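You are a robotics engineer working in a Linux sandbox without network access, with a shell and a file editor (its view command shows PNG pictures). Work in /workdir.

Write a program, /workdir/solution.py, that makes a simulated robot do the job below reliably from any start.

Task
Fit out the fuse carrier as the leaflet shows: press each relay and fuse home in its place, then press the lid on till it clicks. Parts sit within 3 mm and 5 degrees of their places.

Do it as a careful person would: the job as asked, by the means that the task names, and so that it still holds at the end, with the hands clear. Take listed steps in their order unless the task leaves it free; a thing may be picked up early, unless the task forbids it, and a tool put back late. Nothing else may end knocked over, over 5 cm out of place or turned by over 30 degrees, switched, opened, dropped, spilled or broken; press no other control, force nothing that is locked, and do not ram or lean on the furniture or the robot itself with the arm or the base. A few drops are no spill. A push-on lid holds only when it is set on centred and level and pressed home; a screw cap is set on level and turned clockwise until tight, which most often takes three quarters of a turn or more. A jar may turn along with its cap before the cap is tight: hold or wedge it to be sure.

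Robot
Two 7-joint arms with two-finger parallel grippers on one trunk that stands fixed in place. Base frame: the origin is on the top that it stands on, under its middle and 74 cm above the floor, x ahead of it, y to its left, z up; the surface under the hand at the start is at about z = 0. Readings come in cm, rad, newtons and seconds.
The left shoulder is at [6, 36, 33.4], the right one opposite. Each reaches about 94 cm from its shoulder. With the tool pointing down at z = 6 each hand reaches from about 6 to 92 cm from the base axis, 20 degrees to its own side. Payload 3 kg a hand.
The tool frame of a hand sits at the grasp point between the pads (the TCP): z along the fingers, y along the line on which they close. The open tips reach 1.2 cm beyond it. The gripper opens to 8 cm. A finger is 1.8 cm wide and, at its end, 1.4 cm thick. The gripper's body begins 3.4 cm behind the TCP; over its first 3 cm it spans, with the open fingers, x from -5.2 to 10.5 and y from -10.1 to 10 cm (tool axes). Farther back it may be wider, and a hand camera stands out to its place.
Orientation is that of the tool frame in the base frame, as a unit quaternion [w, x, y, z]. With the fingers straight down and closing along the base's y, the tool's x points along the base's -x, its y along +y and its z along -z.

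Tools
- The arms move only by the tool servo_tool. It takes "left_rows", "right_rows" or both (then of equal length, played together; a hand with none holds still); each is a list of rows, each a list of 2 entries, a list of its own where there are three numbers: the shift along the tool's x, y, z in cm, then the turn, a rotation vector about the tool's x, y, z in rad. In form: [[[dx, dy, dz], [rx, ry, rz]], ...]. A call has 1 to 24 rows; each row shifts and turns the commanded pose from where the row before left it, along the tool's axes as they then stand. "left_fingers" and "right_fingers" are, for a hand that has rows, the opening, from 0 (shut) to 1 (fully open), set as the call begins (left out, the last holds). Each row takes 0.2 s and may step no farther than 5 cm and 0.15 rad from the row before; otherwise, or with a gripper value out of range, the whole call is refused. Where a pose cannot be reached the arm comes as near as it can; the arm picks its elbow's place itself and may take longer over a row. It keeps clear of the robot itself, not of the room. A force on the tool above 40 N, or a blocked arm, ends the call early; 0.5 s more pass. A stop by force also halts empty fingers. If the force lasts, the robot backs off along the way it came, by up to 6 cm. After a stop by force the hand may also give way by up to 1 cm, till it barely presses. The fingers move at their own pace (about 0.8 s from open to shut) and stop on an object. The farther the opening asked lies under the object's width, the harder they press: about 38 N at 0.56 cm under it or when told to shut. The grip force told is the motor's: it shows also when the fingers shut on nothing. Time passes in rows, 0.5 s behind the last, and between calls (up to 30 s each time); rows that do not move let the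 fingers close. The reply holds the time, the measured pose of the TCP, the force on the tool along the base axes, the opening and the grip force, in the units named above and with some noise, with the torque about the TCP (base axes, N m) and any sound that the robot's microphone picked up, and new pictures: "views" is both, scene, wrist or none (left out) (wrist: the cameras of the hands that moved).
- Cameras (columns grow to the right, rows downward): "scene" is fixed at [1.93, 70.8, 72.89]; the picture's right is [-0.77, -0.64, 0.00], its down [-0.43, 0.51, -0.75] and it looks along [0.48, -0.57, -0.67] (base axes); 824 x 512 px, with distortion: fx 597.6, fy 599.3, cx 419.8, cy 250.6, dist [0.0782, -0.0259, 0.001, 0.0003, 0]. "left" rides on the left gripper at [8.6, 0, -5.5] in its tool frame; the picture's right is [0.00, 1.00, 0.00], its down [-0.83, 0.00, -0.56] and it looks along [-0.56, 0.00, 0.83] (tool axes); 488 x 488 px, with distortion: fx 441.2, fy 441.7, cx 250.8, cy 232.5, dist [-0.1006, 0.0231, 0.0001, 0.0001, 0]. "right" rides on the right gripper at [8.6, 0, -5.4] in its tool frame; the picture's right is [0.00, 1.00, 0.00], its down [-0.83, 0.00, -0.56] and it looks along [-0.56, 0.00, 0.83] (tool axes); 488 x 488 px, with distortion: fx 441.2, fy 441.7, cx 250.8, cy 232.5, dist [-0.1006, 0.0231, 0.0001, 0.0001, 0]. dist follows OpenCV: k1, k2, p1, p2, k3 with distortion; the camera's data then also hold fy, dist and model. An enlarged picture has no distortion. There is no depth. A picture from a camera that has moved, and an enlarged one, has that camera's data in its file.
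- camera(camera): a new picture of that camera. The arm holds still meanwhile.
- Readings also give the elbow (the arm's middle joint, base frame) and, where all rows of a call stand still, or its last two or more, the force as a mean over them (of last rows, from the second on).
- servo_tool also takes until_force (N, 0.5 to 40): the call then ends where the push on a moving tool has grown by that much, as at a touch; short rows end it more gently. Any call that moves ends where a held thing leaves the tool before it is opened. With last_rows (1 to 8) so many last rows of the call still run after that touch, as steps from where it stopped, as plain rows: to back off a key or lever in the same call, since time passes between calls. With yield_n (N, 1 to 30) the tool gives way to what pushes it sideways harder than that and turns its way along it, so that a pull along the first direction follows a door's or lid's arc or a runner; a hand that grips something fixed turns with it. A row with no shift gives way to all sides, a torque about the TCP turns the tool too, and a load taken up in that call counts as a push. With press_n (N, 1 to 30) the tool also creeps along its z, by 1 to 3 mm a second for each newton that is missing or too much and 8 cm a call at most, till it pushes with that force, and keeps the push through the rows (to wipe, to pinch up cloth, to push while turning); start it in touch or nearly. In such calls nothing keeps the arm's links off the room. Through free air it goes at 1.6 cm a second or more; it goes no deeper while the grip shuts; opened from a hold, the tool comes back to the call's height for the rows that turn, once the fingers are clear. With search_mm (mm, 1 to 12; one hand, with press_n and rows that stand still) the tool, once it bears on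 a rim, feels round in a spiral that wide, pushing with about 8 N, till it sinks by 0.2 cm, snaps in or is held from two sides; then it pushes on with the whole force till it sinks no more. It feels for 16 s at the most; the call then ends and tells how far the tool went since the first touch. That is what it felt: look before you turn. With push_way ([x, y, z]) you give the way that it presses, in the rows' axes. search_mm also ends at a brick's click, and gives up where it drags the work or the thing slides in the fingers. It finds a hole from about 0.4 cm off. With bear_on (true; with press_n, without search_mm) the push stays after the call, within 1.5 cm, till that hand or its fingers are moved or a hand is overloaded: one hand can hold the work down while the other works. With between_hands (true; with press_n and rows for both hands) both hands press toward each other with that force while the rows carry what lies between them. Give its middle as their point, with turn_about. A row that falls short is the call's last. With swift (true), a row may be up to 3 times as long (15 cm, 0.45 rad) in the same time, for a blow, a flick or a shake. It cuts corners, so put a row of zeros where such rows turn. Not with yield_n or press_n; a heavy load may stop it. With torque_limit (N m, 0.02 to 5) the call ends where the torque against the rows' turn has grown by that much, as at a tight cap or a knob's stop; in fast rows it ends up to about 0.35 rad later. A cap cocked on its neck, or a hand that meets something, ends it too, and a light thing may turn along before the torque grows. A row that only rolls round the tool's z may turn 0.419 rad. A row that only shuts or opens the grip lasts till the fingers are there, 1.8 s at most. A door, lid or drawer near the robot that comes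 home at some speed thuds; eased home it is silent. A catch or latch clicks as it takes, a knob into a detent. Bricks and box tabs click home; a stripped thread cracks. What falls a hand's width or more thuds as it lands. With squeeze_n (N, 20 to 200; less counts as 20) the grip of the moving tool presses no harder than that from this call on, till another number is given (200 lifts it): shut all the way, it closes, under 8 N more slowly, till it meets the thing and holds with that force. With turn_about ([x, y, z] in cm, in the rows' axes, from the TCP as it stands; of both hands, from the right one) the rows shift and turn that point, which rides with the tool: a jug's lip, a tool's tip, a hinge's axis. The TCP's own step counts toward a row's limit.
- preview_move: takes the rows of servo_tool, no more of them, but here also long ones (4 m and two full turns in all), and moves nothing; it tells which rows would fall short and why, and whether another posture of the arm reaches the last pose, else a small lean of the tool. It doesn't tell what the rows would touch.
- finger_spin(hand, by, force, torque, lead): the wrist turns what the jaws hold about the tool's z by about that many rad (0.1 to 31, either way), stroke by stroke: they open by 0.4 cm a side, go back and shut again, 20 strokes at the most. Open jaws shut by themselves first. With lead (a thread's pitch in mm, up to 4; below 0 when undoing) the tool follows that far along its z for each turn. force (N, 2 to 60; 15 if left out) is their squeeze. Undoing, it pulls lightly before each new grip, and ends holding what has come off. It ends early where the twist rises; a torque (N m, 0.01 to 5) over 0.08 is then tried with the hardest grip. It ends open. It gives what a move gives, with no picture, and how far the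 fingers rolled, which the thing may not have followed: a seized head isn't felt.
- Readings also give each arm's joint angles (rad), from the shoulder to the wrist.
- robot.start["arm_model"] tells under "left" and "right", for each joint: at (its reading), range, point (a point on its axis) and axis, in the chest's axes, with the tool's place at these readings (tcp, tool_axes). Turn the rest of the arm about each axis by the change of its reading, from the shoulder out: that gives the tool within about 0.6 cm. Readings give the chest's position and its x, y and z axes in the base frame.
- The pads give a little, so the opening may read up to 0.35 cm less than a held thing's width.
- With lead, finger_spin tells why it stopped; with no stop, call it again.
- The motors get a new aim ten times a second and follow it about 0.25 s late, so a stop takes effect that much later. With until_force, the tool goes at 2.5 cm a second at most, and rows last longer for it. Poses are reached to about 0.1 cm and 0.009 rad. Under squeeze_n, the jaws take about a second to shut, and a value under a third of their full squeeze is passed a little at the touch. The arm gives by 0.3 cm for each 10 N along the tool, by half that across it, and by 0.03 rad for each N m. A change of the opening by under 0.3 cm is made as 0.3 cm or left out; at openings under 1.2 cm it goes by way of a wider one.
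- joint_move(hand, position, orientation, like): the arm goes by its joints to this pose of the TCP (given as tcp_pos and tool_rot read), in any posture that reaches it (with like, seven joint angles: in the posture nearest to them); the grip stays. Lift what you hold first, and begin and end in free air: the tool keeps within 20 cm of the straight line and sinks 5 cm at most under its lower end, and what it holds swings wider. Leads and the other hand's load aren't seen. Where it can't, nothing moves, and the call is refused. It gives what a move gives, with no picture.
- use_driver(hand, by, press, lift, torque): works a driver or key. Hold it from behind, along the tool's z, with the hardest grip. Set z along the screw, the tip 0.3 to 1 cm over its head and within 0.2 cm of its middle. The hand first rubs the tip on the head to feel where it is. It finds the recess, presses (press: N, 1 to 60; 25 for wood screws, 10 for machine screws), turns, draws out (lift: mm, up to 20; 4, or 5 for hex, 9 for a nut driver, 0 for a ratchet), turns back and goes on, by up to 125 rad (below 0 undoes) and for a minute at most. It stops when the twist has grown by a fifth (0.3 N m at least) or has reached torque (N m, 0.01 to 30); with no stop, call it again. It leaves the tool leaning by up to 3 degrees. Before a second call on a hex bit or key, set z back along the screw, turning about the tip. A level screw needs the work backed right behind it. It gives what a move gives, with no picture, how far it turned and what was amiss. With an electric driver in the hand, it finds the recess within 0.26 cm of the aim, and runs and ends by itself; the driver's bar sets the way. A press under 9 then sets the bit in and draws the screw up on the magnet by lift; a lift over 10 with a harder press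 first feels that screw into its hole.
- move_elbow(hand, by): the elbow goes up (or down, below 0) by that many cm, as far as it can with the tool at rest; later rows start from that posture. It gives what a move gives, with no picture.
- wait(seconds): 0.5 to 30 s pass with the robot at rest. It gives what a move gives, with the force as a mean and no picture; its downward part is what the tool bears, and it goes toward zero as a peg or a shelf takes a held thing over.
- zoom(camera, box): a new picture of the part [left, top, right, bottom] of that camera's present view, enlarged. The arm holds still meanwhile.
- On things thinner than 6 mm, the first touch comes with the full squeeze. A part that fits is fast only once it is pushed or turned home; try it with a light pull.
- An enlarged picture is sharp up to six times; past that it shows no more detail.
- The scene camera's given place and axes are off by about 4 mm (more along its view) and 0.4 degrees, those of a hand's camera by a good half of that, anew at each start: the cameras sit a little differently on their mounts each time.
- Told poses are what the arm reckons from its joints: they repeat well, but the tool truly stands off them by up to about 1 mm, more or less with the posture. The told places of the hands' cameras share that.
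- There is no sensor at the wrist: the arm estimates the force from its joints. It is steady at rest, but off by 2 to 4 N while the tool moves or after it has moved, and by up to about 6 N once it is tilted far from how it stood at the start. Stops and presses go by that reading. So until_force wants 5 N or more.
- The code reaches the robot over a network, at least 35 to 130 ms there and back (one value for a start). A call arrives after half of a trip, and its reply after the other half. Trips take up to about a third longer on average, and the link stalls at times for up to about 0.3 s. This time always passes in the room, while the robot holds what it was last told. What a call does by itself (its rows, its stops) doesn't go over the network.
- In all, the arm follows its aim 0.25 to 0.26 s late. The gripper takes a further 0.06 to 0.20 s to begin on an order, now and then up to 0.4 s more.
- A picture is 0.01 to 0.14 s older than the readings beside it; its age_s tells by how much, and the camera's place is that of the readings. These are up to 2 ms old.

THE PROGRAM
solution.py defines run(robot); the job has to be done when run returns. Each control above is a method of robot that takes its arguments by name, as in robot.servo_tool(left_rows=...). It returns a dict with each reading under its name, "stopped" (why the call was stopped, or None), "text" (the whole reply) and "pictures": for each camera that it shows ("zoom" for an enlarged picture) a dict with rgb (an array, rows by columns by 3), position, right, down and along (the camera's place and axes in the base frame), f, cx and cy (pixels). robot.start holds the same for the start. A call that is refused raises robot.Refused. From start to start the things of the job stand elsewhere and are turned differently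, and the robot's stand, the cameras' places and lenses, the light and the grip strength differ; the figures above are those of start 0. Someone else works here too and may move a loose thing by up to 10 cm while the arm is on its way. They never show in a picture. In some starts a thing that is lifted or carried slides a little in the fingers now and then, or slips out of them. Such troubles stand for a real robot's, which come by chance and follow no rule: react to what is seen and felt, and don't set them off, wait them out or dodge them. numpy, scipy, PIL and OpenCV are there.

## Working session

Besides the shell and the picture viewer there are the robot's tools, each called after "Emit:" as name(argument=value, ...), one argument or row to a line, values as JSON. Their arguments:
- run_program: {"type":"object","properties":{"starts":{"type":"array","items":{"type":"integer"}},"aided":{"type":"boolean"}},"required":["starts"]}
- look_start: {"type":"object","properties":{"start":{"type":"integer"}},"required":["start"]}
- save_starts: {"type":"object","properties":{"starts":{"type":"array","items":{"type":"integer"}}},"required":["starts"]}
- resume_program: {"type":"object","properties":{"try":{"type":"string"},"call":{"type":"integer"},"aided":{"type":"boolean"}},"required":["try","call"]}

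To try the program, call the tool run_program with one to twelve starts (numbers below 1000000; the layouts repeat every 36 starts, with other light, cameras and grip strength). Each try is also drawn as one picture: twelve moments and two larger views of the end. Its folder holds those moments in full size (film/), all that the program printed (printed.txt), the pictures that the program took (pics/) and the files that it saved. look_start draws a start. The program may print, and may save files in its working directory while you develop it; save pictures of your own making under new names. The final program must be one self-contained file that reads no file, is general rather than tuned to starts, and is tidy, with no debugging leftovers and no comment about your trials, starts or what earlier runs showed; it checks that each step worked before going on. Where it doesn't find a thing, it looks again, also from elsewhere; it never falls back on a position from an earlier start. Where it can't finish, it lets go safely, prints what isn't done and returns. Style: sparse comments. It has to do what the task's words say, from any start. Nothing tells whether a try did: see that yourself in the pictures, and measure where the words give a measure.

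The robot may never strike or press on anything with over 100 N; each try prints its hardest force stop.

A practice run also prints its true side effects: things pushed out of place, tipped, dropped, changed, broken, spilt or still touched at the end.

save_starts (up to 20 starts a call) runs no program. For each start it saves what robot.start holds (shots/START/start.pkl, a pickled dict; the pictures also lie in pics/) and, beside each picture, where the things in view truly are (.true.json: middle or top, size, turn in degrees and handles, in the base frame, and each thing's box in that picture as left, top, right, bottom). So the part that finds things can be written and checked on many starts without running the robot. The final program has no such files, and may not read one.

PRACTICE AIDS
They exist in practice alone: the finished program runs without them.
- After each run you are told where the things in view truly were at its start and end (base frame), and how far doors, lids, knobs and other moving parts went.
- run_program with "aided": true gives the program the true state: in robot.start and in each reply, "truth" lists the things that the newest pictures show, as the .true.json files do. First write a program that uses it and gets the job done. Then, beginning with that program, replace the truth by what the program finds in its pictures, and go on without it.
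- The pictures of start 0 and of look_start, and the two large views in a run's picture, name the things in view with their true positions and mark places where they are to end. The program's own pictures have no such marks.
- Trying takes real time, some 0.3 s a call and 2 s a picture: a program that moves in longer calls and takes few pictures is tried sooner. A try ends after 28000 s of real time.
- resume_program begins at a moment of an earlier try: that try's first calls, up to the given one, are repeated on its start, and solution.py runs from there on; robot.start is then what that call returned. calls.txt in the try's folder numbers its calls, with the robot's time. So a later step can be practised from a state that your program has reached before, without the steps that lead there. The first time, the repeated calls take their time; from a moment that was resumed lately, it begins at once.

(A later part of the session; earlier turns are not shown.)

```bash
cd /workdir && cat src/a_math.py src/b_kin.py src/g_grips.py src/i_plan.py
```

```text
"""Fits out the fuse carrier: three relays, three fuses, then the lid. Lengths are in cm."""
import collections
import heapq
import itertools

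import cv2
import numpy as np
from scipy.optimize import least_squares
from scipy.sparse.csgraph import dijkstra
from scipy.spatial.transform import Rotation

X, Y, Z = np.eye(3)
BASE = np.eye(4)
HANDS = ('left', 'right')
OTHER = {'left': 'right', 'right': 'left'}
SIDE = {'left': 1.0, 'right': -1.0}


class Setback(Exception):
    """A step did not work out and may be tried again."""


# ---------------------------------------------------------------- poses

def unit(v):
    v = np.asarray(v, float)
    return v / np.linalg.norm(v, axis=-1, keepdims=True)


def largest(v):
    """The largest of the three coordinates; faster than a reduction."""
    return np.maximum(np.maximum(v[..., 0], v[..., 1]), v[..., 2])


def pose(p=(0, 0, 0), R=np.eye(3)):
    T = np.eye(4)
    T[:3, :3], T[:3, 3] = R, p
    return T


def shift(x=0.0, y=0.0, z=0.0):
    return pose((x, y, z))


def turn(axis, degrees):
    return pose(R=Rotation.from_rotvec(np.radians(degrees) * np.asarray(axis, float)).as_matrix())


def inv(T):
    return pose(-T[:3, :3].T @ T[:3, 3], T[:3, :3].T)


def apply(T, points):
    return np.asarray(points, float) @ T[:3, :3].T + T[:3, 3]


def moved(poses, points):
    """The points as each of the poses places them."""
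    return np.asarray(points, float) @ poses[:, :3, :3].swapaxes(1, 2) + poses[:, None, :3, 3]


def rotvec(T):
    return Rotation.from_matrix(T[..., :3, :3]).as_rotvec()


def nudged(T, d):
    """T shifted by d[:3] and turned by d[3:] along its own axes."""
    return T @ pose(d[:3], cv2.Rodrigues(np.asarray(d[3:6], float))[0])


def gap_between(A, B):
    """Distance in cm and angle in degrees between two poses."""
    D = inv(A) @ B
    return np.linalg.norm(D[:3, 3]), np.degrees(np.linalg.norm(rotvec(D)))


def heading(v):
    return np.degrees(np.arctan2(v[1], v[0]))


def flat(x, y, yaw=0.0, z=0.0):
    return shift(x, y, z) @ turn(Z, yaw)


def hand_down(p, yaw=0.0, pitch=0.0):
    """Fingers down; at yaw 0 the camera is on the robot's side, and a positive pitch raises it."""
    return pose(p) @ turn(Z, yaw) @ turn(Y, 180 + pitch)


# ---------------------------------------------------------------- arm kinematics

UPPER_ARM = np.array([8.25, 0, 31.6])
FOREARM = np.array([-8.25, 0, 38.4])
WRIST_TO_TCP = np.array([-8.8, 0, 20.7])


def about(axis, angles):
    """Rotation matrices about the y or the z axis."""
    R = np.zeros(np.shape(angles) + (3, 3))
    i, j, k = (2, 0, 1) if axis == 'y' else (0, 1, 2)
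    R[..., i, i] = R[..., j, j] = np.cos(angles)
    R[..., j, i] = np.sin(angles)
    R[..., i, j] = -R[..., j, i]
    R[..., k, k] = 1
    return R


def hand_balls(gap):
    """The gripper as balls (x, y, z, radius with allowance) in its tool frame."""
    finger = [(0, 1.21), (0.7, 1.21), (1.4, 1.21), (1.4, 0.5), (0, 0.4), (1.4, -0.3), (1.9, -1.3), (2.4, -2.3)]
    balls = [(x, s * (gap / 2 + y), z, 0.0) for s in (-1, 1) for y, z in finger for x in (-0.9, -0.3, 0.3, 0.9)]
    balls += [(x, y, -4.2, 1.1) for x in (-1.3, 1.3) for y in np.linspace(-9.3, 9.3, 13)]
    balls += [(0, y, z, 2.7) for y in np.linspace(-7.9, 7.9, 7) for z in (-6.2, -8.4)]
    balls += [(-4.4, y, z, 1.3) for y in (-0.6, 0.6) for z in (-5.4, -7.4)]
    balls += [(8.7, y, -5.4, 2.1) for y in (-0.4, 0.4)] + [(6.2, 0, -7.5, 1.3), (4.2, 0, -9, 1.3)]
    balls += [(0, y, -11.5, 2.7) for y in (-6.5, 6.5)] + [(0, 0, z, 5.2) for z in (-13, -17, -21, -24)]
    return np.array(balls, float)


class Chain:
    """Closed-form kinematics of one arm, for many postures at once."""

    def __init__(self, start, hand):
        model = start['arm_model'][hand]
        self.shoulder = np.add(model['point'][0], start['chest position'])
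        self.low, self.high = np.array(model['range'], float).T
        self.sign = np.where(np.arange(7) % 2, 1.0, np.sign(model['axis'][0][2]))

    def links(self, q):
        """The rotation of each link, the elbow, the wrist and the tool pose."""
        angles = np.asarray(q, float).reshape(-1, 7) * self.sign
        R = list(itertools.accumulate((about('zy'[i % 2], angles[:, i]) for i in range(7)), np.matmul))
        elbow = self.shoulder + R[2] @ UPPER_ARM
        wrist = elbow + R[3] @ FOREARM
        T = np.tile(np.eye(4), (len(angles), 1, 1))
        T[:, :3, :3], T[:, :3, 3] = R[6], wrist + R[5] @ WRIST_TO_TCP
        return R, elbow, wrist, T

    def tool(self, q):
        return self.links(q)[3]

    def balls(self, q, hand):
        """Centres and radii of balls that cover the arm and, as given in the tool frame, its hand."""
        R, elbow, wrist, T = self.links(q)
        sets = [(R[2], self.shoulder[None], [(0, 0, 23, 7), (8.25, 5, 31.6, 7), (8.25, -5, 31.6, 7)]),
                (R[4], wrist, [(0, 0, -30, 7), (0, 0, -23, 7), (0, 5.5, -16, 5), (0, -5.5, -16, 5),
                               (0, 7.5, -8, 5), (0, -7.5, -8, 5), (0, 7.5, 0, 6), (0, -7.5, 0, 6)]),
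                (R[5], wrist, [(0, 0, 0, 6.5), (-4.4, 0, 0, 6)]),
                (R[6], T[:, :3, 3], hand)]
        centres = [np.asarray(b)[:, :3] @ turned.swapaxes(1, 2) + origin[:, None] for turned, origin, b in sets]
        return np.concatenate(centres, 1), np.concatenate([np.asarray(b)[:, 3] for _, _, b in sets])

    def strain(self, q):
        """Small for postures that are far from the joints' ends and keep the elbow up."""
        u = (2 * q - self.low - self.high) / (self.high - self.low)
        return (u ** 8 * [1, 1, 1, 0.7, 1.5, 1, 1]).sum(-1) + q ** 2 @ [0.03, 0, 0.2, 0, 0.12, 0, 0]

    def postures(self, T, spare=0.07):
        """All postures that reach the tool pose T, on a fine grid of the last joint."""
        q7 = np.arange(self.low[6] + spare, self.high[6] - spare, 0.02) * self.sign[6]
        R6 = T[:3, :3] @ about('z', -q7)
        v6 = np.einsum('nji,nj->ni', R6, self.shoulder - T[:3, 3] + R6 @ WRIST_TO_TCP)
        a, b = np.linalg.norm(UPPER_ARM), np.linalg.norm(FOREARM)
        found = []
        with np.errstate(invalid='ignore'):
            q4 = (np.arccos(((v6 ** 2).sum(1) - a * a - b * b) / (2 * a * b))
                  + np.arcsin(UPPER_ARM[0] / a) - np.arcsin(FOREARM[0] / b))
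            v4 = -(about('y', -q4) @ UPPER_ARM + FOREARM)
            swing = np.arccos(v4[:, 2] / np.hypot(v6[:, 0], v6[:, 2]))
            for q6 in (side * swing - np.arctan2(v6[:, 0], v6[:, 2]) for side in (1, -1)):
                u = np.einsum('nij,nj->ni', about('y', q6), v6) * np.sign(v4[:, :1])
                q5 = -np.arctan2(u[:, 1], u[:, 0])
                R3 = R6 @ about('y', -q6) @ about('z', -q5) @ about('y', -q4)
                for s in (1, -1):
                    q1 = np.arctan2(s * R3[:, 1, 2], s * R3[:, 0, 2])
                    q3 = np.arctan2(s * R3[:, 2, 1], -s * R3[:, 2, 0])
                    found.append(np.c_[q1, s * np.arccos(R3[:, 2, 2]), q3, q4, q5, q6, q7])
            q = (np.concatenate(found) * self.sign - self.low) % (2 * np.pi) + self.low
            return q[((q > self.low + spare) & (q < self.high - spare)).all(1)]

    def follow(self, poses, q):
        """Postures that lead on from q through the poses, or None where the arm would have to flip."""
        track = []
        for T in poses:
            options = self.postures(T, 0.05)
            if not len(options):
                return None
            jump = np.abs(options - q) @ [0.4, 1, 0.4, 1, 0.7, 1, 0.7]
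            best = np.argmin(jump + 0.3 * self.strain(options))
            if jump[best] > 1.0:
                return None
            q = options[best]
            track.append(q)
        return np.array(track)


# ---------------------------------------------------------------- obstacles

def block(T, low, high, radius=0.0):
    """A box between two corners in the frame T, grown by a radius."""
    low, high = np.asarray(low, float), np.asarray(high, float)
    return inv(T @ pose((low + high) / 2)), np.abs(high - low) / 2, radius


def hand_solids(T, gap):
    """The gripper as boxes: finger ends, finger stems, body, the box on its back, camera, stalk and wrist."""
    half = gap / 2
    return ([block(T, (-0.9, s * half, -0.55), (0.9, s * (half + 1.4), 1.21)) for s in (-1, 1)]
            + [block(T, (-1.05, s * (half + 0.75), -3.4), (1.05, s * (half + 2.4), -0.55)) for s in (-1, 1)]
            + [block(T, (-1.6, -9.3, -12), (1.6, 9.3, -4.3), 0.9), block(T, (-5.2, -1.4, -8.2), (0, 1.4, -4.6)),
               block(T, (7.2, -1.7, -7.0), (10.2, 1.7, -3.7), 0.3), block(T, (0, -0.8, -9.8), (7.5, 0.8, -6.3)),
               block(T, (0, 0, -24), (0, 0, -13), 5.2)])


def distance(points, solid):
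    T, half, radius = solid
    d = np.abs(apply(T, points)) - half
    return np.sqrt(np.maximum(d, 0) ** 2 @ np.ones(3)) + np.minimum(largest(d), 0) - radius


def clearance(centres, radii, solids):
    """The least gap between each set of balls and the solids; gaps over 5 cm count as 5."""
    gaps = np.full(len(centres), 5.0)
    middle = centres.mean(0)
    reach = np.linalg.norm(centres - middle, axis=2).max(0) + radii + 5
    for solid in solids:
        near = distance(middle, solid) < reach
        if near.any():
            gaps = np.minimum(gaps, (distance(centres[:, near], solid) - radii[near]).min(1))
    return gaps


def hand_clearance(poses, balls, solids):
    poses = np.asarray(poses)
    return clearance(moved(poses.reshape(-1, 4, 4), balls[:, :3]), balls[:, 3], solids).reshape(poses.shape[:-2])


# ---------------------------------------------------------------- grips

PAD = np.array([(x, 0, z) for x in np.linspace(-0.8, 0.8, 9) for z in np.linspace(-0.45, 1.15, 9)])
Grip = collections.namedtuple('Grip', 'cost pose width opening')


def pad_area(part, grips, axis):
    """For tool poses in the part's frame, the smaller of the areas on which the two pads meet its body."""
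    areas = []
    for side in (-1, 1):
        off = np.abs(moved(grips, PAD + side * part.half[axis] * Y) - Z * part.height / 2)
        areas.append((ramp(off[..., 1 - axis] - part.half[1 - axis], 0.05, -0.15)
                      * ramp(off[..., 2] - part.height / 2, 0.05, -0.15)).sum(1) * 0.04)
    return np.minimum(*areas)


def pick_grips(part):
    """Ways to take the loose part: costs, tool poses in its frame, widths and openings, as arrays."""
    T, found = part.pose, []
    heights = apply(T, part.corners)[:, 2]
    levels = np.arange(heights.min() + 0.2, heights.max() - 0.3, 0.33)
    angles = np.array(list(itertools.product((-20, -15, -10, -5, 0, 10, 20, 30, 40, 50), (0, -8, 8, -17, 17), (0, -12, 12))))
    turns = np.array([turn(Y, pitch) @ turn(X, lean) @ turn(Z, skew) @ shift(z=-0.8) for pitch, lean, skew in angles])
    for axis, side in itertools.product(np.flatnonzero(np.abs(T[2, :2]) < 0.7), (1, -1)):
        close, width = side * BASE[axis, :3], 2 * part.half[axis]
        down = min((s * way for way in (BASE[1 - axis, :3], Z) for s in (1, -1)), key=lambda way: T[2, :3] @ way)
        square = pose(part.middle, np.c_[np.cross(close, down), close, down])
        for along, level in itertools.product((0, -0.35, 0.35, -0.7, 0.7, -1.05, 1.05), levels):
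            poses = square @ shift(along) @ turns
            lowest = moved(T @ poses, hand_balls(width + 1)[:64, :3])[..., 2].min(1)
            poses[:, :3, 3] += (level - lowest)[:, None] * T[2, :3]
            area = pad_area(part, poses, axis)
            cost = (1.2 / (area + 0.01) + np.abs(angles) @ [0.012, 0.07, 0.06] + 0.2 * abs(along)
                    + 0.4 * (level < 0.3) + 3 * np.maximum(poses[:, :3, 2] @ T[2, :3] + 0.75, 0))
            found += [(cost[area > 0.3] + extra, poses[area > 0.3], np.tile((width, width + spare), ((area > 0.3).sum(), 1)))
                      for spare, extra in ((1.6, 0), (1.0, 0.4), (0.6, 1.2))]
    return [np.concatenate(column) for column in zip(*found)]


def seat_grips(part):
    """Ways to hold the part from above for pressing it in, the best first."""
    grips = []
    for yaw, height, pitch, along in itertools.product((0, 90, 180, 270), (-0.4, -0.1, 0.2), (0, -12, 12, -24, 24), (0, -0.4, 0.4)):
        axis = int(yaw % 180 == 0)
        T = hand_down((0, 0, part.height + height - 0.8), yaw, pitch) @ shift(along, 0, -0.8)
        cost = 2.5 / (pad_area(part, T[None], axis)[0] + 0.01) + 0.06 * abs(pitch) + abs(along)
        grips += [Grip(cost + extra, T, 2 * part.half[axis], 2 * part.half[axis] + spare) for spare, extra in ((1.3, 0), (0.8, 0.3))]
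    return sorted(grips, key=lambda grip: grip.cost)


def hands_apart(giver, giver_gap, takers, taker_gap):
    """The least gap between the giving hand and each taking hand that comes in along its own axis."""
    poses = np.asarray(takers)[:, None] @ np.array([shift(z=-d) for d in (0, 0.8, 1.6, 3)])
    balls, solids = hand_balls(taker_gap), hand_solids(giver, giver_gap)
    return hand_clearance(poses, balls, solids).min(1)


# ---------------------------------------------------------------- planning

Pick = collections.namedtuple('Pick', 'cost hand goal back width opening')
DETOUR = 3.0


def crowding(gap):
    """The cost of passing obstacles by that gap."""
    return np.interp(gap, (0.15, 0.3, 0.6, 1.2), (3.0, 1.5, 0.5, 0.0))


class Planner(Scout):
    """Chooses grips and places that keep both arms clear of everything."""

    def __init__(self, robot):
        super().__init__(robot)
        self.failures = []

    def strain(self, hand, start, end, gap, skip=()):
        """How awkward the best posture is for a straight move of the hand, or None if there is none."""
        options = self.options(hand, start, steps_between(start, end, 3), self.scenery(skip), hand_balls(gap), count=4)
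        return min((strain for _, strain in itertools.islice(options, 2)), default=None)

    def shyness(self, hand, goal):
        """A cost for poses like those that have failed."""
        gaps = [gap_between(goal, failed) for other, failed in self.failures if other == hand]
        return sum(2.0 for cm, degrees in gaps if cm < 2.5 and degrees < 14)

    def seating_cost(self, hand, part, grip, width):
        """The cost of pressing the part in with the tool at that pose in its frame, or None if that cannot be done."""
        goal = self.socket(part) @ grip
        way = np.array([shift(z=z) @ goal for z in (0, 1, 2.5, 4.5)])
        gap = hand_clearance(way, hand_balls(width + 0.3), self.scenery([part.name])).min()
        strain = self.strain(hand, way[-1], goal, width, [part.name]) if gap > 0.1 and grip[2, 2] < -0.8 else None
        return None if strain is None else strain + 0.3 * crowding(gap) + self.shyness(hand, goal)

    def takeover(self, giver, part, grip, width, known):
        """The best grip for the other hand on a part that the giver holds with its tool at that pose in the part's frame."""
        apart = np.full(len(part.grips), -1.0)
        for opening in {taker.opening for taker in part.grips}:
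            some = [i for i, taker in enumerate(part.grips) if taker.opening == opening]
            apart[some] = hands_apart(grip, width, [part.grips[i].pose for i in some], opening)
        costs = np.array([taker.cost for taker in part.grips]) + 1.5 * crowding(apart + 0.3)
        best = None
        for i in [i for i in np.argsort(costs) if apart[i] > 0.25][:40]:
            if best and costs[i] > best.cost:
                break
            taker, key = part.grips[i], (giver, i)
            if key not in known:
                known[key] = self.seating_cost(OTHER[giver], part, taker.pose, taker.width)
            if known[key] is not None and (not best or costs[i] + known[key] < best.cost):
                best = taker._replace(cost=costs[i] + known[key])
        return best

    def clear_picks(self, part):
        """Yields grips on the loose part that the hand can come down to, the best first."""
        costs, grips, sizes = pick_grips(part)
        body = hand_balls(3)[64:]
        looms = (grips[:, 2, :3] @ body[:, :3].T + body[:, 3]).max(1) + grips[:, 2, 3] - part.height
        upright = (grips[:, 2, 2] < -0.9) & (grips[:, 2, 3] > 1.6)
        direct = (looms < 2.9) | upright
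        costs = costs + DETOUR * ~direct
        order, heap = np.argsort(costs), []
        solids = [solid for solid in self.scenery([part.name])[1:] if distance(part.leads[0], solid) < 32]
        for batch in np.array_split(order, len(order) // 500 + 1):
            while heap and heap[0][0] < costs[batch[0]]:
                yield heapq.heappop(heap)[2:]
            for opening in np.unique(sizes[batch, 1]):
                balls, some = hand_balls(opening), batch[sizes[batch, 1] == opening]
                goals = part.pose @ grips[some]
                clear = ((hand_clearance(goals, balls, solids) > 0.15) & (hand_clearance(goals, balls[64:], [TABLE]) > 0.6)
                         & (hand_clearance(goals, balls[:64], part.solids(part.pose)) > 0.1))
                some, goals = some[clear], goals[clear]
                for j, ways in enumerate((-goals[:, :3, 2], np.tile(Z, (len(goals), 1))) if len(some) else ()):
                    paths = np.repeat(goals[:, None], 6, 1)
                    paths[..., :3, 3] += (ways / ways[:, 2:])[:, None] * np.array([0, 0.7, 1.5, 2.7, 4.5, 7])[:, None]
                    gaps = hand_clearance(paths, balls, solids).min(1)
                    gaps[hand_clearance(paths[:, 1:4], balls[:64], part.solids(part.pose)).min(1) < 0.1] = 0
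                    for i, path, gap in zip(some[gaps > 0.15], paths[gaps > 0.15], gaps[gaps > 0.15]):
                        cost = costs[i] + crowding(gap) + 0.05 * j
                        heapq.heappush(heap, (cost, (i, j), Pick(cost, None, path[0], path[-1], *sizes[i]), direct[i], upright[i]))
        while heap:
            yield heapq.heappop(heap)[2:]

    def plan_pick(self, part, hands=HANDS):
        """The best way to pick the part up, or None."""
        best, strains, known, checks = None, {}, {}, 0
        for pick, direct, upright in self.clear_picks(part):
            if len(strains) > 240 or (best and (pick.cost > best.cost - 0.4 or checks > 24)):
                break
            for hand in hands:
                key = hand, tuple(pick.goal[:3, :3].round(2).ravel()), tuple(pick.back[:2, 3].round() // 3)
                if key not in strains:
                    strains[key] = self.strain(hand, pick.back, pick.goal, pick.opening, [part.name])
                if strains[key] is None:
                    continue
                cost = pick.cost + strains[key] + self.shyness(hand, pick.goal)
                if direct and not upright and (not best or cost < best.cost):
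                    taker = self.takeover(hand, part, inv(part.pose) @ pick.goal, pick.width, known)
                    cost, checks = cost + (min(0.6 * taker.cost - 1, DETOUR) if taker else DETOUR), checks + 1
                if not best or cost < best.cost:
                    best = pick._replace(cost=cost, hand=hand)
        return best

    def plan_meeting(self, giver, part, taker):
        """A pose for the part in free air where both hands hold it at ease, and the giver's posture."""
        grip, side, best = inv(self.grasp), SIDE[giver], (np.inf, None, None)
        across = grip[:2, 2] if np.linalg.norm(grip[:2, 2]) > 0.3 else grip[:2, 0]
        facing = turn(Z, -90 * side - heading(across))
        low = [block(BASE, (-99, -99, 0), (99, 99, self.clutter + 1))]
        for tilt, (x, y, z), yaw in itertools.product((30, 15, 50, 75), ((27, 0, 19), (33, 0, 22), (24, -9, 21), (24, 9, 21), (30, 0, 32)), (-30, 0, -55)):
            T = flat(x, y, yaw * side, z) @ turn(X, tilt * side) @ facing
            goal, other = T @ grip, T @ taker.pose
            for q, strain in itertools.islice(self.options(giver, goal, [goal @ shift(z=-3), goal @ shift(z=-7)], self.scenery() + low, count=3), 1):
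                solids = self.scenery() + low + self.arm_solids(giver, q)
                for _, more in itertools.islice(self.options(OTHER[giver], other @ shift(z=-7), [other @ shift(z=-3), other], solids,
                                                             hand_balls(taker.opening), count=3), 1):
                    cost = strain + more + 0.03 * z + self.shyness(giver, goal)
                    best = min(best, (cost, T, q), key=lambda choice: choice[0])
        return best[1:]

    def plan_put_down(self, hand, part):
        """A tool pose that lays the held part on a free patch of the bench, from where it is easy to take."""
        rests = [rest @ way for rest in part.rests for way in part.turns]
        rest = min(rests, key=lambda T: (T @ inv(self.grasp))[2, 2] - 0.35 * (abs(T[2, 2]) < 0.5 and part.half @ np.abs(T[2, :2]) < 1.45))
        rest = shift(*-apply(rest, part.middle)[:2], 0.05 - apply(rest, part.corners)[:, 2].min()) @ rest
        laying = rest @ inv(self.grasp)
        laying[2, 3] += max(0.1 - hand_clearance(laying, hand_balls(self.gap(hand) + 1.5), [TABLE]), 0)
        retake = hand_down((0, 0, 1.7), heading(rest[:3, 2]), -15)
        solids, here, choices = self.scenery([part.name])[1:], self.tool(hand)[:2, 3], []
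        for x, y in itertools.product(range(16, 50, 4), range(-52, 53, 4)):
            if min(distance(np.array([x, y, 1.0]), solid) for solid in solids) > 5.5:
                spots = np.array([flat(x, y, yaw) for yaw in range(0, 360, 30)])
                gaps = np.minimum(hand_clearance(spots @ laying, hand_balls(5), solids), hand_clearance(spots @ retake, hand_balls(5), solids))
                choices += [(0.02 * np.linalg.norm(here - (x, y)) + 0.03 * abs(x - 34) - 0.2 * gap, spot) for spot, gap in zip(spots, gaps) if gap > 1.5]
        best = np.inf, None
        for cost, spot in sorted(choices, key=lambda choice: choice[0])[:150:2]:
            strain = self.strain(hand, shift(z=7) @ spot @ laying, spot @ laying, 5)
            if strain is not None and cost + strain < best[0]:
                again = [self.strain(other, shift(z=7) @ spot @ retake, spot @ retake, 5) for other in HANDS]
                cost += strain + min((s for s in again if s is not None), default=9) + self.shyness(hand, spot @ laying)
                best = min(best, (cost, spot @ laying), key=lambda choice: choice[0])
        return best[1]

    def plan_push(self, point):
        """The hand and its pose for pushing straight down with the tool at that point."""
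        best = np.inf, None
        for hand, yaw in itertools.product(HANDS, range(0, 360, 45)):
            goal = hand_down(point, yaw)
            strain = self.strain(hand, shift(z=5) @ goal, goal, 0)
            if strain is not None:
                cost = strain + np.dot(gap_between(self.tool(hand), goal), (0.02, 0.003)) + self.shyness(hand, goal)
                best = min(best, (cost, (hand, goal)), key=lambda choice: choice[0])
        if best[1] is None:
            raise Setback('no hand can push there')
        return best[1]

    def plan_drag(self, part):
        """The hand, its pose with shut fingers on the part, and the shift that frees the part; or None."""
        T, solids = part.pose, [solid for solid in self.scenery([part.name])[1:] if distance(part.leads[0], solid) < 40]
        up = min((s * way for way in np.eye(3) for s in (1, -1)), key=lambda way: -T[2, :3] @ way)
        thick = np.abs(up) @ [*part.half, part.height / 2]
        top = apply(T, part.middle + thick * up)
        yaw = heading(part.levelled(T)[:3, 2 if abs(up[2]) < 0.5 else 0])
        retakes = np.array([hand_down((*top[:2], 1.65), yaw + side, pitch) for side in (0, 180) for pitch in (-15, 0, 25)])
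        room, moves = min(part.room(T, solids), 0.5) - 0.12, []
        for angle in range(0, 360, 15):
            way = turn(Z, angle)[:3, 0]
            for length in np.arange(0.5, 12.1, 0.5):
                if part.room(pose(way * length) @ T, solids) < room:
                    break
                gap = (hand_clearance(pose(way * length) @ retakes, hand_balls(4.5), solids) - [0, 0.1, 0.3, 0.1, 0.1, 0.3]).max()
                if length % 1.5 == 0 and length > 2 and gap > 0.4:
                    moves.append((0.2 * length + 2 * crowding(0.5 * gap) - 0.3 * min(part.room(pose(way) @ T, solids), 1), way * length))
        angles = np.array(list(itertools.product(range(0, 360, 15), (0, -15, 15, 30, 45), (0, -15, 15))))
        poses = np.array([hand_down(top, yaw, pitch) @ turn(X, lean) @ shift(0.8 * np.sign(pitch), -1.2 * np.sign(lean), -1.21)
                          for yaw, pitch, lean in angles])
        choices = []
        for cost, move in sorted(moves, key=lambda move: move[0])[:12]:
            path = np.array([shift(z=7), shift(z=3), pose(0.5 * move), BASE, pose(move + (thick * 2 - top[2]) * Z), pose(move + 7 * Z)])
            gaps = hand_clearance(path[:, None] @ poses, hand_balls(0), solids).min(0)
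            gaps = np.minimum(gaps, hand_clearance(path[4] @ poses, hand_balls(0)[64:], [TABLE]))
            choices += [(cost + crowding(gap) + np.abs(angle[1:]) @ [0.03, 0.1], goal, move)
                        for gap, angle, goal in zip(gaps, angles, poses) if gap > 0.2]
        best = np.inf, None
        for cost, goal, move in sorted(choices, key=lambda choice: choice[0])[:200]:
            for hand in HANDS if cost < best[0] - 0.3 else ():
                onward = steps_between(shift(z=7) @ goal, goal, 3) + steps_between(goal, pose(move) @ goal, 3)
                for _, strain in itertools.islice(self.options(hand, shift(z=7) @ goal, onward, solids, hand_balls(0), count=4), 1):
                    best = min(best, (cost + strain + self.shyness(hand, goal), (hand, goal, move)), key=lambda choice: choice[0])
        return best[1]
```

```bash
cd /workdir && cat src/j_job.py
```

```text
# ---------------------------------------------------------------- the job

TIP = 1.21
LID_GRIP = 1.55


class Job(Planner):
    """Picks, hands over and presses in each part, then closes the lid."""

    def __init__(self, robot):
        super().__init__(robot)
        self.exits = {}
        self.width = 0.0
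        self.lid_home, self.closed = None, False

    # ------------------------------------------------------------ holding

    def hold(self, hand, grasp, points):
        """Notes that the hand holds a thing at that pose in its tool frame, whose outline the points give."""
        self.holder, self.grasp = hand, grasp
        self.load = {other: np.zeros((0, 4)) for other in HANDS}
        if hand:
            self.load[hand] = np.c_[apply(grasp, points), np.full(len(points), 0.3)]

    def let_go(self, gap):
        hand = self.holder
        self.hold(None, None, ())
        self.fingers(hand, gap)

    def held_pose(self):
        return self.tool(self.holder) @ self.grasp

    def check_grip(self, name, width):
        """Notices when the thing has left the fingers."""
        if self.gap(self.holder) < 0.45 * width:
            self.hold(None, None, ())
            raise Setback(f'the {name} has slipped out')

    def measure_held(self, part):
        """Looks how the part sits between the fingers; tells whether it could be made out."""
        hand = self.holder
        self.call('wait', seconds=0.5)
        self.check_grip(part.name, self.width)
        part.leads = [self.held_pose()[:3, 3] * [1, 1, 0] + Z]
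        view = self.look(hand, apply(self.held_pose(), 0.5 * part.middle), 3.0)
        grasp, rating = part.in_hand(view, self.tool(hand), self.grasp)
        report('held', self, part, view, self.tool(hand) @ grasp, rating)  #DBG
        if rating > 0.35:
            self.hold(hand, grasp, part.corners)
        return rating > 0.35

    def way_out(self, hand, way, point):
        """Notes that the hand has to go along that way, till level with the point, before it travels."""
        self.exits[hand] = way, way @ point

    def back_out(self):
        for hand in list(self.exits):
            (way, end), T = self.exits.pop(hand), self.tool(hand)
            self.glide(hand, pose(way * max(end - way @ T[:3, 3], 0)) @ T)

    def approach(self, hand, above, goal, skip=()):
        try:
            self.travel(hand, above, steps_between(above, goal, 3), skip)
        except Setback:
            self.failures.append((hand, goal))
            raise

    def go_down(self, hand, goal, newtons=10):
        """A guarded straight move in among things; tells whether it arrived."""
        start = self.tool(hand)[:3, 3]
        if hand not in self.exits:
            self.way_out(hand, unit(start - goal[:3, 3]), start)
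        if not self.can_reach(hand, goal):
            self.failures.append((hand, goal))
            raise Setback(f'the {hand} arm cannot get there')
        self.line(hand, goal, step=1.5, until_force=newtons)
        return gap_between(self.tool(hand), goal)[0] < 0.35

    def grip(self, hand, width, opening, name):
        """Shuts the fingers on a thing of that width."""
        if abs(self.fingers(hand, 0) - width + 0.08) > 0.3:
            self.fingers(hand, opening)
            raise Setback(f'the {hand} hand did not close squarely on the {name}')

    # ------------------------------------------------------------ loose parts

    def pick_up(self, part):
        """Takes the loose part, or drags it into the open where it cannot be taken."""
        pick = self.plan_pick(part)
        if pick is None or pick.cost > 8:
            drag = self.plan_drag(part)
            if drag:
                return self.drag(part, *drag)
        for _ in range(3):
            if pick is None:
                raise Setback(f'the {part.name} cannot be reached')
            hand = pick.hand
            self.park(OTHER[hand])
            self.fingers(hand, pick.opening)
            self.approach(hand, pick.back, pick.goal, [part.name])
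            self.look_again(hand, part)
            pick = self.plan_pick(part, [hand]) or self.plan_pick(part)
            if pick and pick.hand == hand and np.less(gap_between(self.tool(hand), pick.back), (3.5, 25)).all():
                break
        else:
            raise Setback(f'found no steady grip on the {part.name}')
        self.glide(hand, pick.back, gap=pick.opening)
        self.failures.append((hand, pick.goal))
        if not self.go_down(hand, pick.goal):
            raise Setback(f'the fingers met something on the way to the {part.name}')
        grasp = part.squared(inv(self.tool(hand)) @ part.pose)
        self.grip(hand, pick.width, pick.opening, part.name)
        self.hold(hand, grasp, part.corners)
        self.width = pick.width
        self.note(part, None, part.leads)
        self.things[part.name] = []

    def look_again(self, hand, part):
        """Measures the part once more from close by, together with the earlier view."""
        view = self.look(hand, part.leads[0], 3.3, skip=[part.name])
        before = part.pose
        if part.shape.score(view, before[None])[1][0] < 2.5:
            return
        T, rating = part.settle([view], before, near(before, 0.4, 5))
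        report('again', self, part, view, T, rating)  #DBG
        if rating < FOUND - 0.1 or gap_between(before @ pose(part.middle), T @ pose(part.middle))[0] > 0.8:
            raise Setback(f'the {part.name} is not where it was')
        if part.room(T, self.supports()) > 0.6 and abs(apply(T, part.corners)[:, 2].min()) < 0.5:
            T, rating = part.settle([view], T, part.lying(part.levelled(T)), pins=0)
        else:
            both = part.settle([view, part.view], T, near(T, 0.5, 15))[0]
            T, rating = part.settle([view], both, near(both, 0.3, 2), pins=0)
        report('again2', self, part, view, T, rating)  #DBG
        self.note(part, T)

    def drag(self, part, hand, goal, move):
        """Slides the part along the bench under the shut fingertips."""
        self.park(OTHER[hand])
        self.fingers(hand, 0)
        self.approach(hand, shift(z=7) @ goal, goal, [part.name])
        before = part.leads[0]
        self.look_again(hand, part)
        goal = pose(part.leads[0] - before) @ goal
        self.way_out(hand, Z, goal[:3, 3] + 7 * Z)
        self.glide(hand, shift(z=7) @ goal)
        self.failures.append((hand, goal))
        self.go_down(hand, shift(z=0.5) @ goal)
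        self.press(hand, 7, 4)
        if abs(self.tool(hand)[2, 3] - goal[2, 3]) > 0.7:
            raise Setback(f'the fingers did not land on the {part.name}')
        down = (-self.tool(hand)[2, :3]).tolist()
        if self.can_reach(hand, pose(move) @ self.tool(hand)):
            self.line(hand, pose(move) @ self.tool(hand), step=0.5, press_n=7, push_way=down)
        self.note(part, None, [part.leads[0] + move])

    def put_down(self, part):
        """Lays the held part on a free patch of the bench."""
        hand = self.holder
        goal = self.plan_put_down(hand, part)
        if goal is None:
            raise Setback(f'found no room to lay the {part.name} down')
        self.park(OTHER[hand])
        self.approach(hand, shift(z=7) @ goal, goal)
        self.check_grip(part.name, self.width)
        self.go_down(hand, goal, 7)
        self.note(part, None, [apply(self.held_pose(), part.middle)])
        self.let_go(self.gap(hand) + 1.5)

    # ------------------------------------------------------------ from hand to hand

    def hand_over(self, part, taker):
        """The other hand takes the part from above its top."""
        giver, hand = self.holder, OTHER[self.holder]
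        meeting, posture = self.plan_meeting(giver, part, taker)
        if meeting is None:
            return self.put_down(part)
        self.failures.append((giver, meeting @ inv(self.grasp)))
        self.travel(giver, meeting @ inv(self.grasp), like=posture)
        self.measure_held(part)
        for _ in range(3):
            taker = self.takeover(giver, part, inv(self.grasp), self.width, {})
            if taker is None:
                return self.put_down(part)
            goal = self.held_pose() @ taker.pose
            self.fingers(hand, taker.opening)
            self.approach(hand, goal @ shift(z=-7), goal)
            self.call('wait', seconds=0.5)
            self.check_grip(part.name, self.width)
            view = self.look(hand, apply(self.held_pose(), part.middle), 3.0)
            grasp, rating = part.in_hand(view, self.tool(giver), self.grasp, 0.2)
            report('offer', self, part, view, self.tool(giver) @ grasp, rating)  #DBG
            if rating < 0.35:
                raise Setback(f'the {hand} camera cannot make out the {part.name}')
            if np.less(gap_between(grasp, self.grasp), (0.35, 4)).all():
                break
            self.hold(giver, part.squared(grasp), part.corners)
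        else:
            raise Setback(f'the {part.name} does not keep still')
        T = self.tool(giver) @ grasp
        self.glide(hand, T @ taker.pose @ shift(z=-6))
        if not self.go_down(hand, T @ taker.pose):
            raise Setback(f'the {hand} hand met something on the way to the {part.name}')
        self.grip(hand, taker.width, taker.opening, part.name)
        self.failures.pop()
        self.let_go(self.width + 1.4)
        self.hold(hand, part.squared(inv(self.tool(hand)) @ T), part.corners)
        self.width, self.exits = taker.width, {}
        return self.way_out(giver, -self.tool(giver)[:3, 2], apply(self.tool(giver), -7 * Z))

    # ------------------------------------------------------------ into the carrier

    def read_carrier(self, hand):
        """Measures the carrier anew with this hand's camera; returns the view."""
        view = self.look(hand, skip=['carrier'])
        if self.holder == hand:
            view.screens += self.held.solids(self.held_pose())
        T = CARRIER_WORDS.match(view, self.carrier, 0.6, 0.06, (0,))[1]
        T, count = CARRIER_WORDS.read(view, T, near(self.carrier, (0.3, 0.3, 0.12), (0.25, 0.25, 0.6)))
        print('   carrier', hand, count, T[:3, 3], np.degrees(rotvec(T)))  #DBG
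        if count >= 2 and gap_between(T, self.carrier)[0] < 0.8:
            self.note_carrier(T)
        return view

    def insert(self, part):
        """Sets the held part into its socket, presses it in and lets go."""
        hand = self.holder
        self.park(OTHER[hand])
        goal = self.socket(part) @ inv(self.grasp)
        self.approach(hand, shift(z=4.8) @ goal, goal)
        if not self.measure_held(part):
            raise Setback(f'the {part.name} cannot be made out in the hand')
        self.read_carrier(hand)
        if self.seating_cost(hand, part, inv(self.grasp), self.width) is None:
            raise Setback(f'the {part.name} has slid in the fingers')
        seat = self.socket(part)
        goal = seat @ inv(self.grasp)
        self.way_out(hand, Z, goal[:3, 3] + 4.8 * Z)
        self.glide(hand, shift(z=4.3) @ goal)
        if not self.can_reach(hand, goal):
            self.failures.append((hand, goal))
            raise Setback(f'the {hand} arm cannot reach the socket')
        self.creep(hand, shift(z=part.pins + 0.3) @ goal)
        heard = self.press(hand, 8, 8)
        if self.held_pose()[2, 3] - seat[2, 3] > 0.8:
            heard += self.press(hand, 10, 4, search_mm=5)
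        self.check_grip(part.name, self.width)
        if not -0.3 < self.held_pose()[2, 3] - seat[2, 3] < 0.8:
            raise Setback(f'the {part.name} did not find its socket')
        heard += self.press(hand, 28, 6)
        self.note(part, seat)
        self.let_go(self.gap(hand) + 0.4)
        self.back_out()
        part.seated = self.looks_socketed(hand, part) and 'snap' in heard

    def press_home(self, part):
        """Presses on the top of the socketed part with shut fingers, and checks by feel and by sight that it is home."""
        hand, goal = self.plan_push(apply(self.socket(part), (0, 0, part.height + TIP)))
        self.park(OTHER[hand])
        self.fingers(hand, 0)
        self.approach(hand, shift(z=5) @ goal, goal, [part.name])
        if not self.looks_socketed(hand, part):
            raise Setback(f'the {part.name} is not in its socket')
        goal[:2, 3] = apply(part.pose, part.height * Z)[:2]
        self.way_out(hand, Z, goal[:3, 3] + 5 * Z)
        self.creep(hand, shift(z=1.1) @ goal)
        self.press(hand, 28, 12)
        if self.tool(hand)[2, 3] - goal[2, 3] > 0.25:
            self.line(hand, shift(z=-0.3) @ self.tool(hand), step=0.1)
        proud = self.tool(hand)[2, 3] - goal[2, 3]
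        print('   proud', round(proud, 2))  #DBG
        self.back_out()
        part.seated = self.looks_socketed(hand, part) and abs(proud) < 0.27

    def looks_socketed(self, hand, part):
        view = self.look(hand, apply(self.socket(part), part.middle), 3.0, skip=[part.name])
        T, rating = part.in_socket(view, self.socket(part))
        report('seated', self, part, view, T, rating)  #DBG
        self.note(part, T if rating > 0.35 else None, [T[:3, 3]])
        return self.socketed(part)

    def pass_on(self, part):
        """Takes the held part a step on: into its socket, into the other hand, or back onto the bench."""
        self.measure_held(part)
        if self.seating_cost(self.holder, part, inv(self.grasp), self.width) is not None:
            return self.insert(part)
        taker = self.takeover(self.holder, part, inv(self.grasp), self.width, {})
        return self.hand_over(part, taker) if taker else self.put_down(part)

    def fit(self, part):
        """Works on the part till it is home."""
        self.failures, self.held, misses, pushes = [], part, 0, 0
        for _ in range(40):
            try:
                self.back_out()
                snapshot(self)  #DBG
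                if part.seated:
                    return
                if self.holder:
                    self.put_down(part) if misses > 3 else self.pass_on(part)
                    continue
                if pushes > 2 or not self.socketed(part):
                    self.find(part)
                pushes, misses = pushes + 1 if pushes < 3 and self.socketed(part) else 0, 0
                self.press_home(part) if pushes else self.pick_up(part)
            except Setback as setback:
                print(f'Trying again: {setback}')
                misses += 1
        if not part.seated:
            raise Setback(f'the {part.name} could not be fitted')

    # ------------------------------------------------------------ the lid

    def find_lid(self):
        """Measures where the lid lies now."""
        self.sights, places = [], [np.array([x, y, LID_TOP]) for x, y in SEARCH]
        last = self.carrier[:3, 3] if self.lid is None else self.lid[:3, 3]
        places = [last] + sorted(places, key=lambda place: np.linalg.norm(place - last))
        for tries in range(len(places) + 4):
            close = self.lid is not None and tries % 3 < 2
            hand = self.watch(self.lid[:3, 3], 30) if close else self.watch(places.pop(0) if places else last, 48)
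            if hand:
                view = self.look(hand, skip=['lid'])
                self.check_lid(view)
                if self.lid is not None and self.read_lid(view):
                    return
        raise Setback('the lid was not found')

    def read_lid(self, view):
        T = LID_WORDS.match(view, self.lid, 1.0, 0.08, np.arange(-3, 3.1))[1]
        view.screens += lid_solids(T)[1:]
        T, count = LID_WORDS.read(view, T, near(self.lid, (1, 1, 0.15), (0.4, 0.4, 4)))
        print('   lid', count, T[:3, 3], np.degrees(rotvec(T)))  #DBG
        if count >= 4:
            self.note_lid(T)
        return count >= 4

    def plan_lid(self):
        """The hand, its pose in the lid's frame, and where the lid belongs in the carrier's frame."""
        best = np.inf, None
        for hand, side, way, pitch in itertools.product(HANDS, (90, 270), (0, 180), (0, -15, 15, 30)):
            grip = hand_down((0, 0, LID_GRIP + 0.015 * abs(pitch)), side, pitch)
            home = flat(0, 0, way, LID_TOP - LID_SKIRT)
            cost = 0.06 * abs(pitch)
            for goal in (self.lid @ grip, self.carrier @ home @ grip):
                gap = hand_clearance(np.array([shift(z=z) @ goal for z in (0, 3, 7)]), hand_balls(3), self.scenery(['lid'])).min()
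                strain = self.strain(hand, shift(z=7) @ goal, goal, 3, ['lid']) if gap > 0.5 else None
                cost += np.inf if strain is None else strain + crowding(0.5 * gap) + self.shyness(hand, goal)
            best = min(best, (cost, (hand, grip, home)), key=lambda choice: choice[0])
        if best[1] is None:
            raise Setback('the lid cannot be reached')
        return best[1]

    def check_parts(self, hand, above):
        """Looks from above whether all parts are still home, and measures the carrier with this arm."""
        self.park(OTHER[hand])
        self.fingers(hand, 0)
        self.travel(hand, above)
        self.call('wait', seconds=0.5)
        view = self.read_carrier(hand)
        for part in self.parts:
            view.screens = [s for s in self.solids(hand, [part.name, 'carrier'])[1:] if view.covers(s)]
            score, area = part.shape.score(view, self.socket(part)[None])
            print('   still', part.name, score, area)  #DBG
            if area > 1.5 and score < 0.3 * area:
                part.seated = self.looks_socketed(hand, part)
        return all(part.seated for part in self.parts)

    def take_lid(self):
        """Lifts the lid by its handle, once all parts are seen to be home."""
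        self.find_lid()
        hand, grip, self.lid_home = self.plan_lid()
        if not self.check_parts(hand, shift(z=9) @ self.carrier @ self.lid_home @ grip):
            return
        self.fingers(hand, 3)
        self.approach(hand, shift(z=8) @ self.lid @ grip, self.lid @ grip, ['lid'])
        self.call('wait', seconds=0.5)
        if not self.read_lid(self.look(hand, skip=['lid'])):
            raise Setback('the lid is not where it was')
        goal = self.lid @ grip
        self.glide(hand, shift(z=7) @ goal)
        self.failures.append((hand, goal))
        if not self.go_down(hand, goal):
            raise Setback('the fingers met something on the way to the lid')
        self.grip(hand, 1.22, 3, 'handle of the lid')
        outline = [(x, y, z) for x in (-5.5, 0, 5.5) for y in np.linspace(-7.9, 7.9, 5) for z in (-LID_TOP, -2, 0)]
        self.hold(hand, inv(self.tool(hand)) @ self.lid, outline)
        self.width, self.things['lid'] = 1.22, []

    def put_lid_back(self):
        hand, goal = self.holder, self.lid @ inv(self.grasp)
        self.approach(hand, shift(z=7) @ goal, goal)
        self.go_down(hand, goal, 7)
        self.note_lid(self.lid)
        self.let_go(3)

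    def measure_lid(self):
        """Looks how the lid hangs in the fingers."""
        hand = self.holder
        self.call('wait', seconds=0.5)
        self.check_grip('lid', self.width)
        view, T = self.look(hand), self.held_pose()
        view.screens = hand_solids(self.tool(hand), self.gap(hand))[:4]
        T = LID_WORDS.match(view, T, 1.0, 0.06, (0,))[1]
        T, count = LID_WORDS.read(view, T, near(self.held_pose(), (0.1, 0.5, 0.2), (3, 0.7, 0.7)))
        print('   lid held', count, (inv(self.held_pose()) @ T)[:3, 3], np.degrees(rotvec(inv(self.held_pose()) @ T)))  #DBG
        if count >= 2:
            self.grasp = inv(self.tool(hand)) @ T

    def press_lid(self):
        """Sets the held lid on the carrier and presses till it clicks."""
        hand, home = self.holder, self.carrier @ self.lid_home
        goal = home @ inv(self.grasp)
        self.approach(hand, shift(z=6.5) @ goal, goal)
        self.measure_lid()
        goal = home @ inv(self.grasp)
        self.way_out(hand, Z, goal[:3, 3] + 6.5 * Z)
        self.creep(hand, shift(z=5) @ goal)
        self.go_down(hand, shift(z=LID_SKIRT + 0.3) @ goal)
        self.creep(hand, shift(z=LID_SKIRT + 0.3) @ goal)
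        heard = self.press(hand, 8, 8)
        if self.tool(hand)[2, 3] - goal[2, 3] > 0.6:
            heard += self.press(hand, 10, 4, search_mm=6)
        if self.tool(hand)[2, 3] - goal[2, 3] > 0.6:
            raise Setback('the lid did not go down over the carrier')
        heard += self.press(hand, 30, 8)
        if 'snap' not in heard:
            raise Setback('the lid did not click')
        self.closed = True
        self.let_go(3)
        self.note_lid(home)

    def close(self):
        """Fits whatever part is not home, then works on the lid till it has clicked."""
        misses = 0
        for _ in range(16):
            for part in self.parts:
                if not part.seated:
                    self.fit(part)
                    self.failures = []
            try:
                self.back_out()
                snapshot(self)  #DBG
                if self.closed:
                    return
                if self.holder:
                    self.put_lid_back() if misses > 2 else self.press_lid()
                else:
                    misses, self.held = 0, None
                    self.take_lid()
            except Setback as setback:
                print(f'Trying again: {setback}')
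                misses += 1

    def finish(self):
        """Leaves both hands empty and clear."""
        steps = [self.back_out] + 3 * [self.unload] + [self.back_out] + [lambda hand=hand: self.park(hand) for hand in HANDS]
        for step in steps:
            try:
                step()
            except Setback as setback:
                print(setback)

    def unload(self):
        if self.holder:
            self.put_down(self.held) if self.held else self.put_lid_back()


def run(robot):
    job = Job(robot)
    try:
        job.survey()
        job.close()
    except Setback as setback:
        print(f'Giving up: {setback}')
    job.finish()
    undone = [part.name for part in job.parts if not part.seated] + ([] if job.closed else ['lid'])
    print('Not fitted: ' + ', '.join(undone) if undone else 'All parts are home and the lid has clicked shut.')
```

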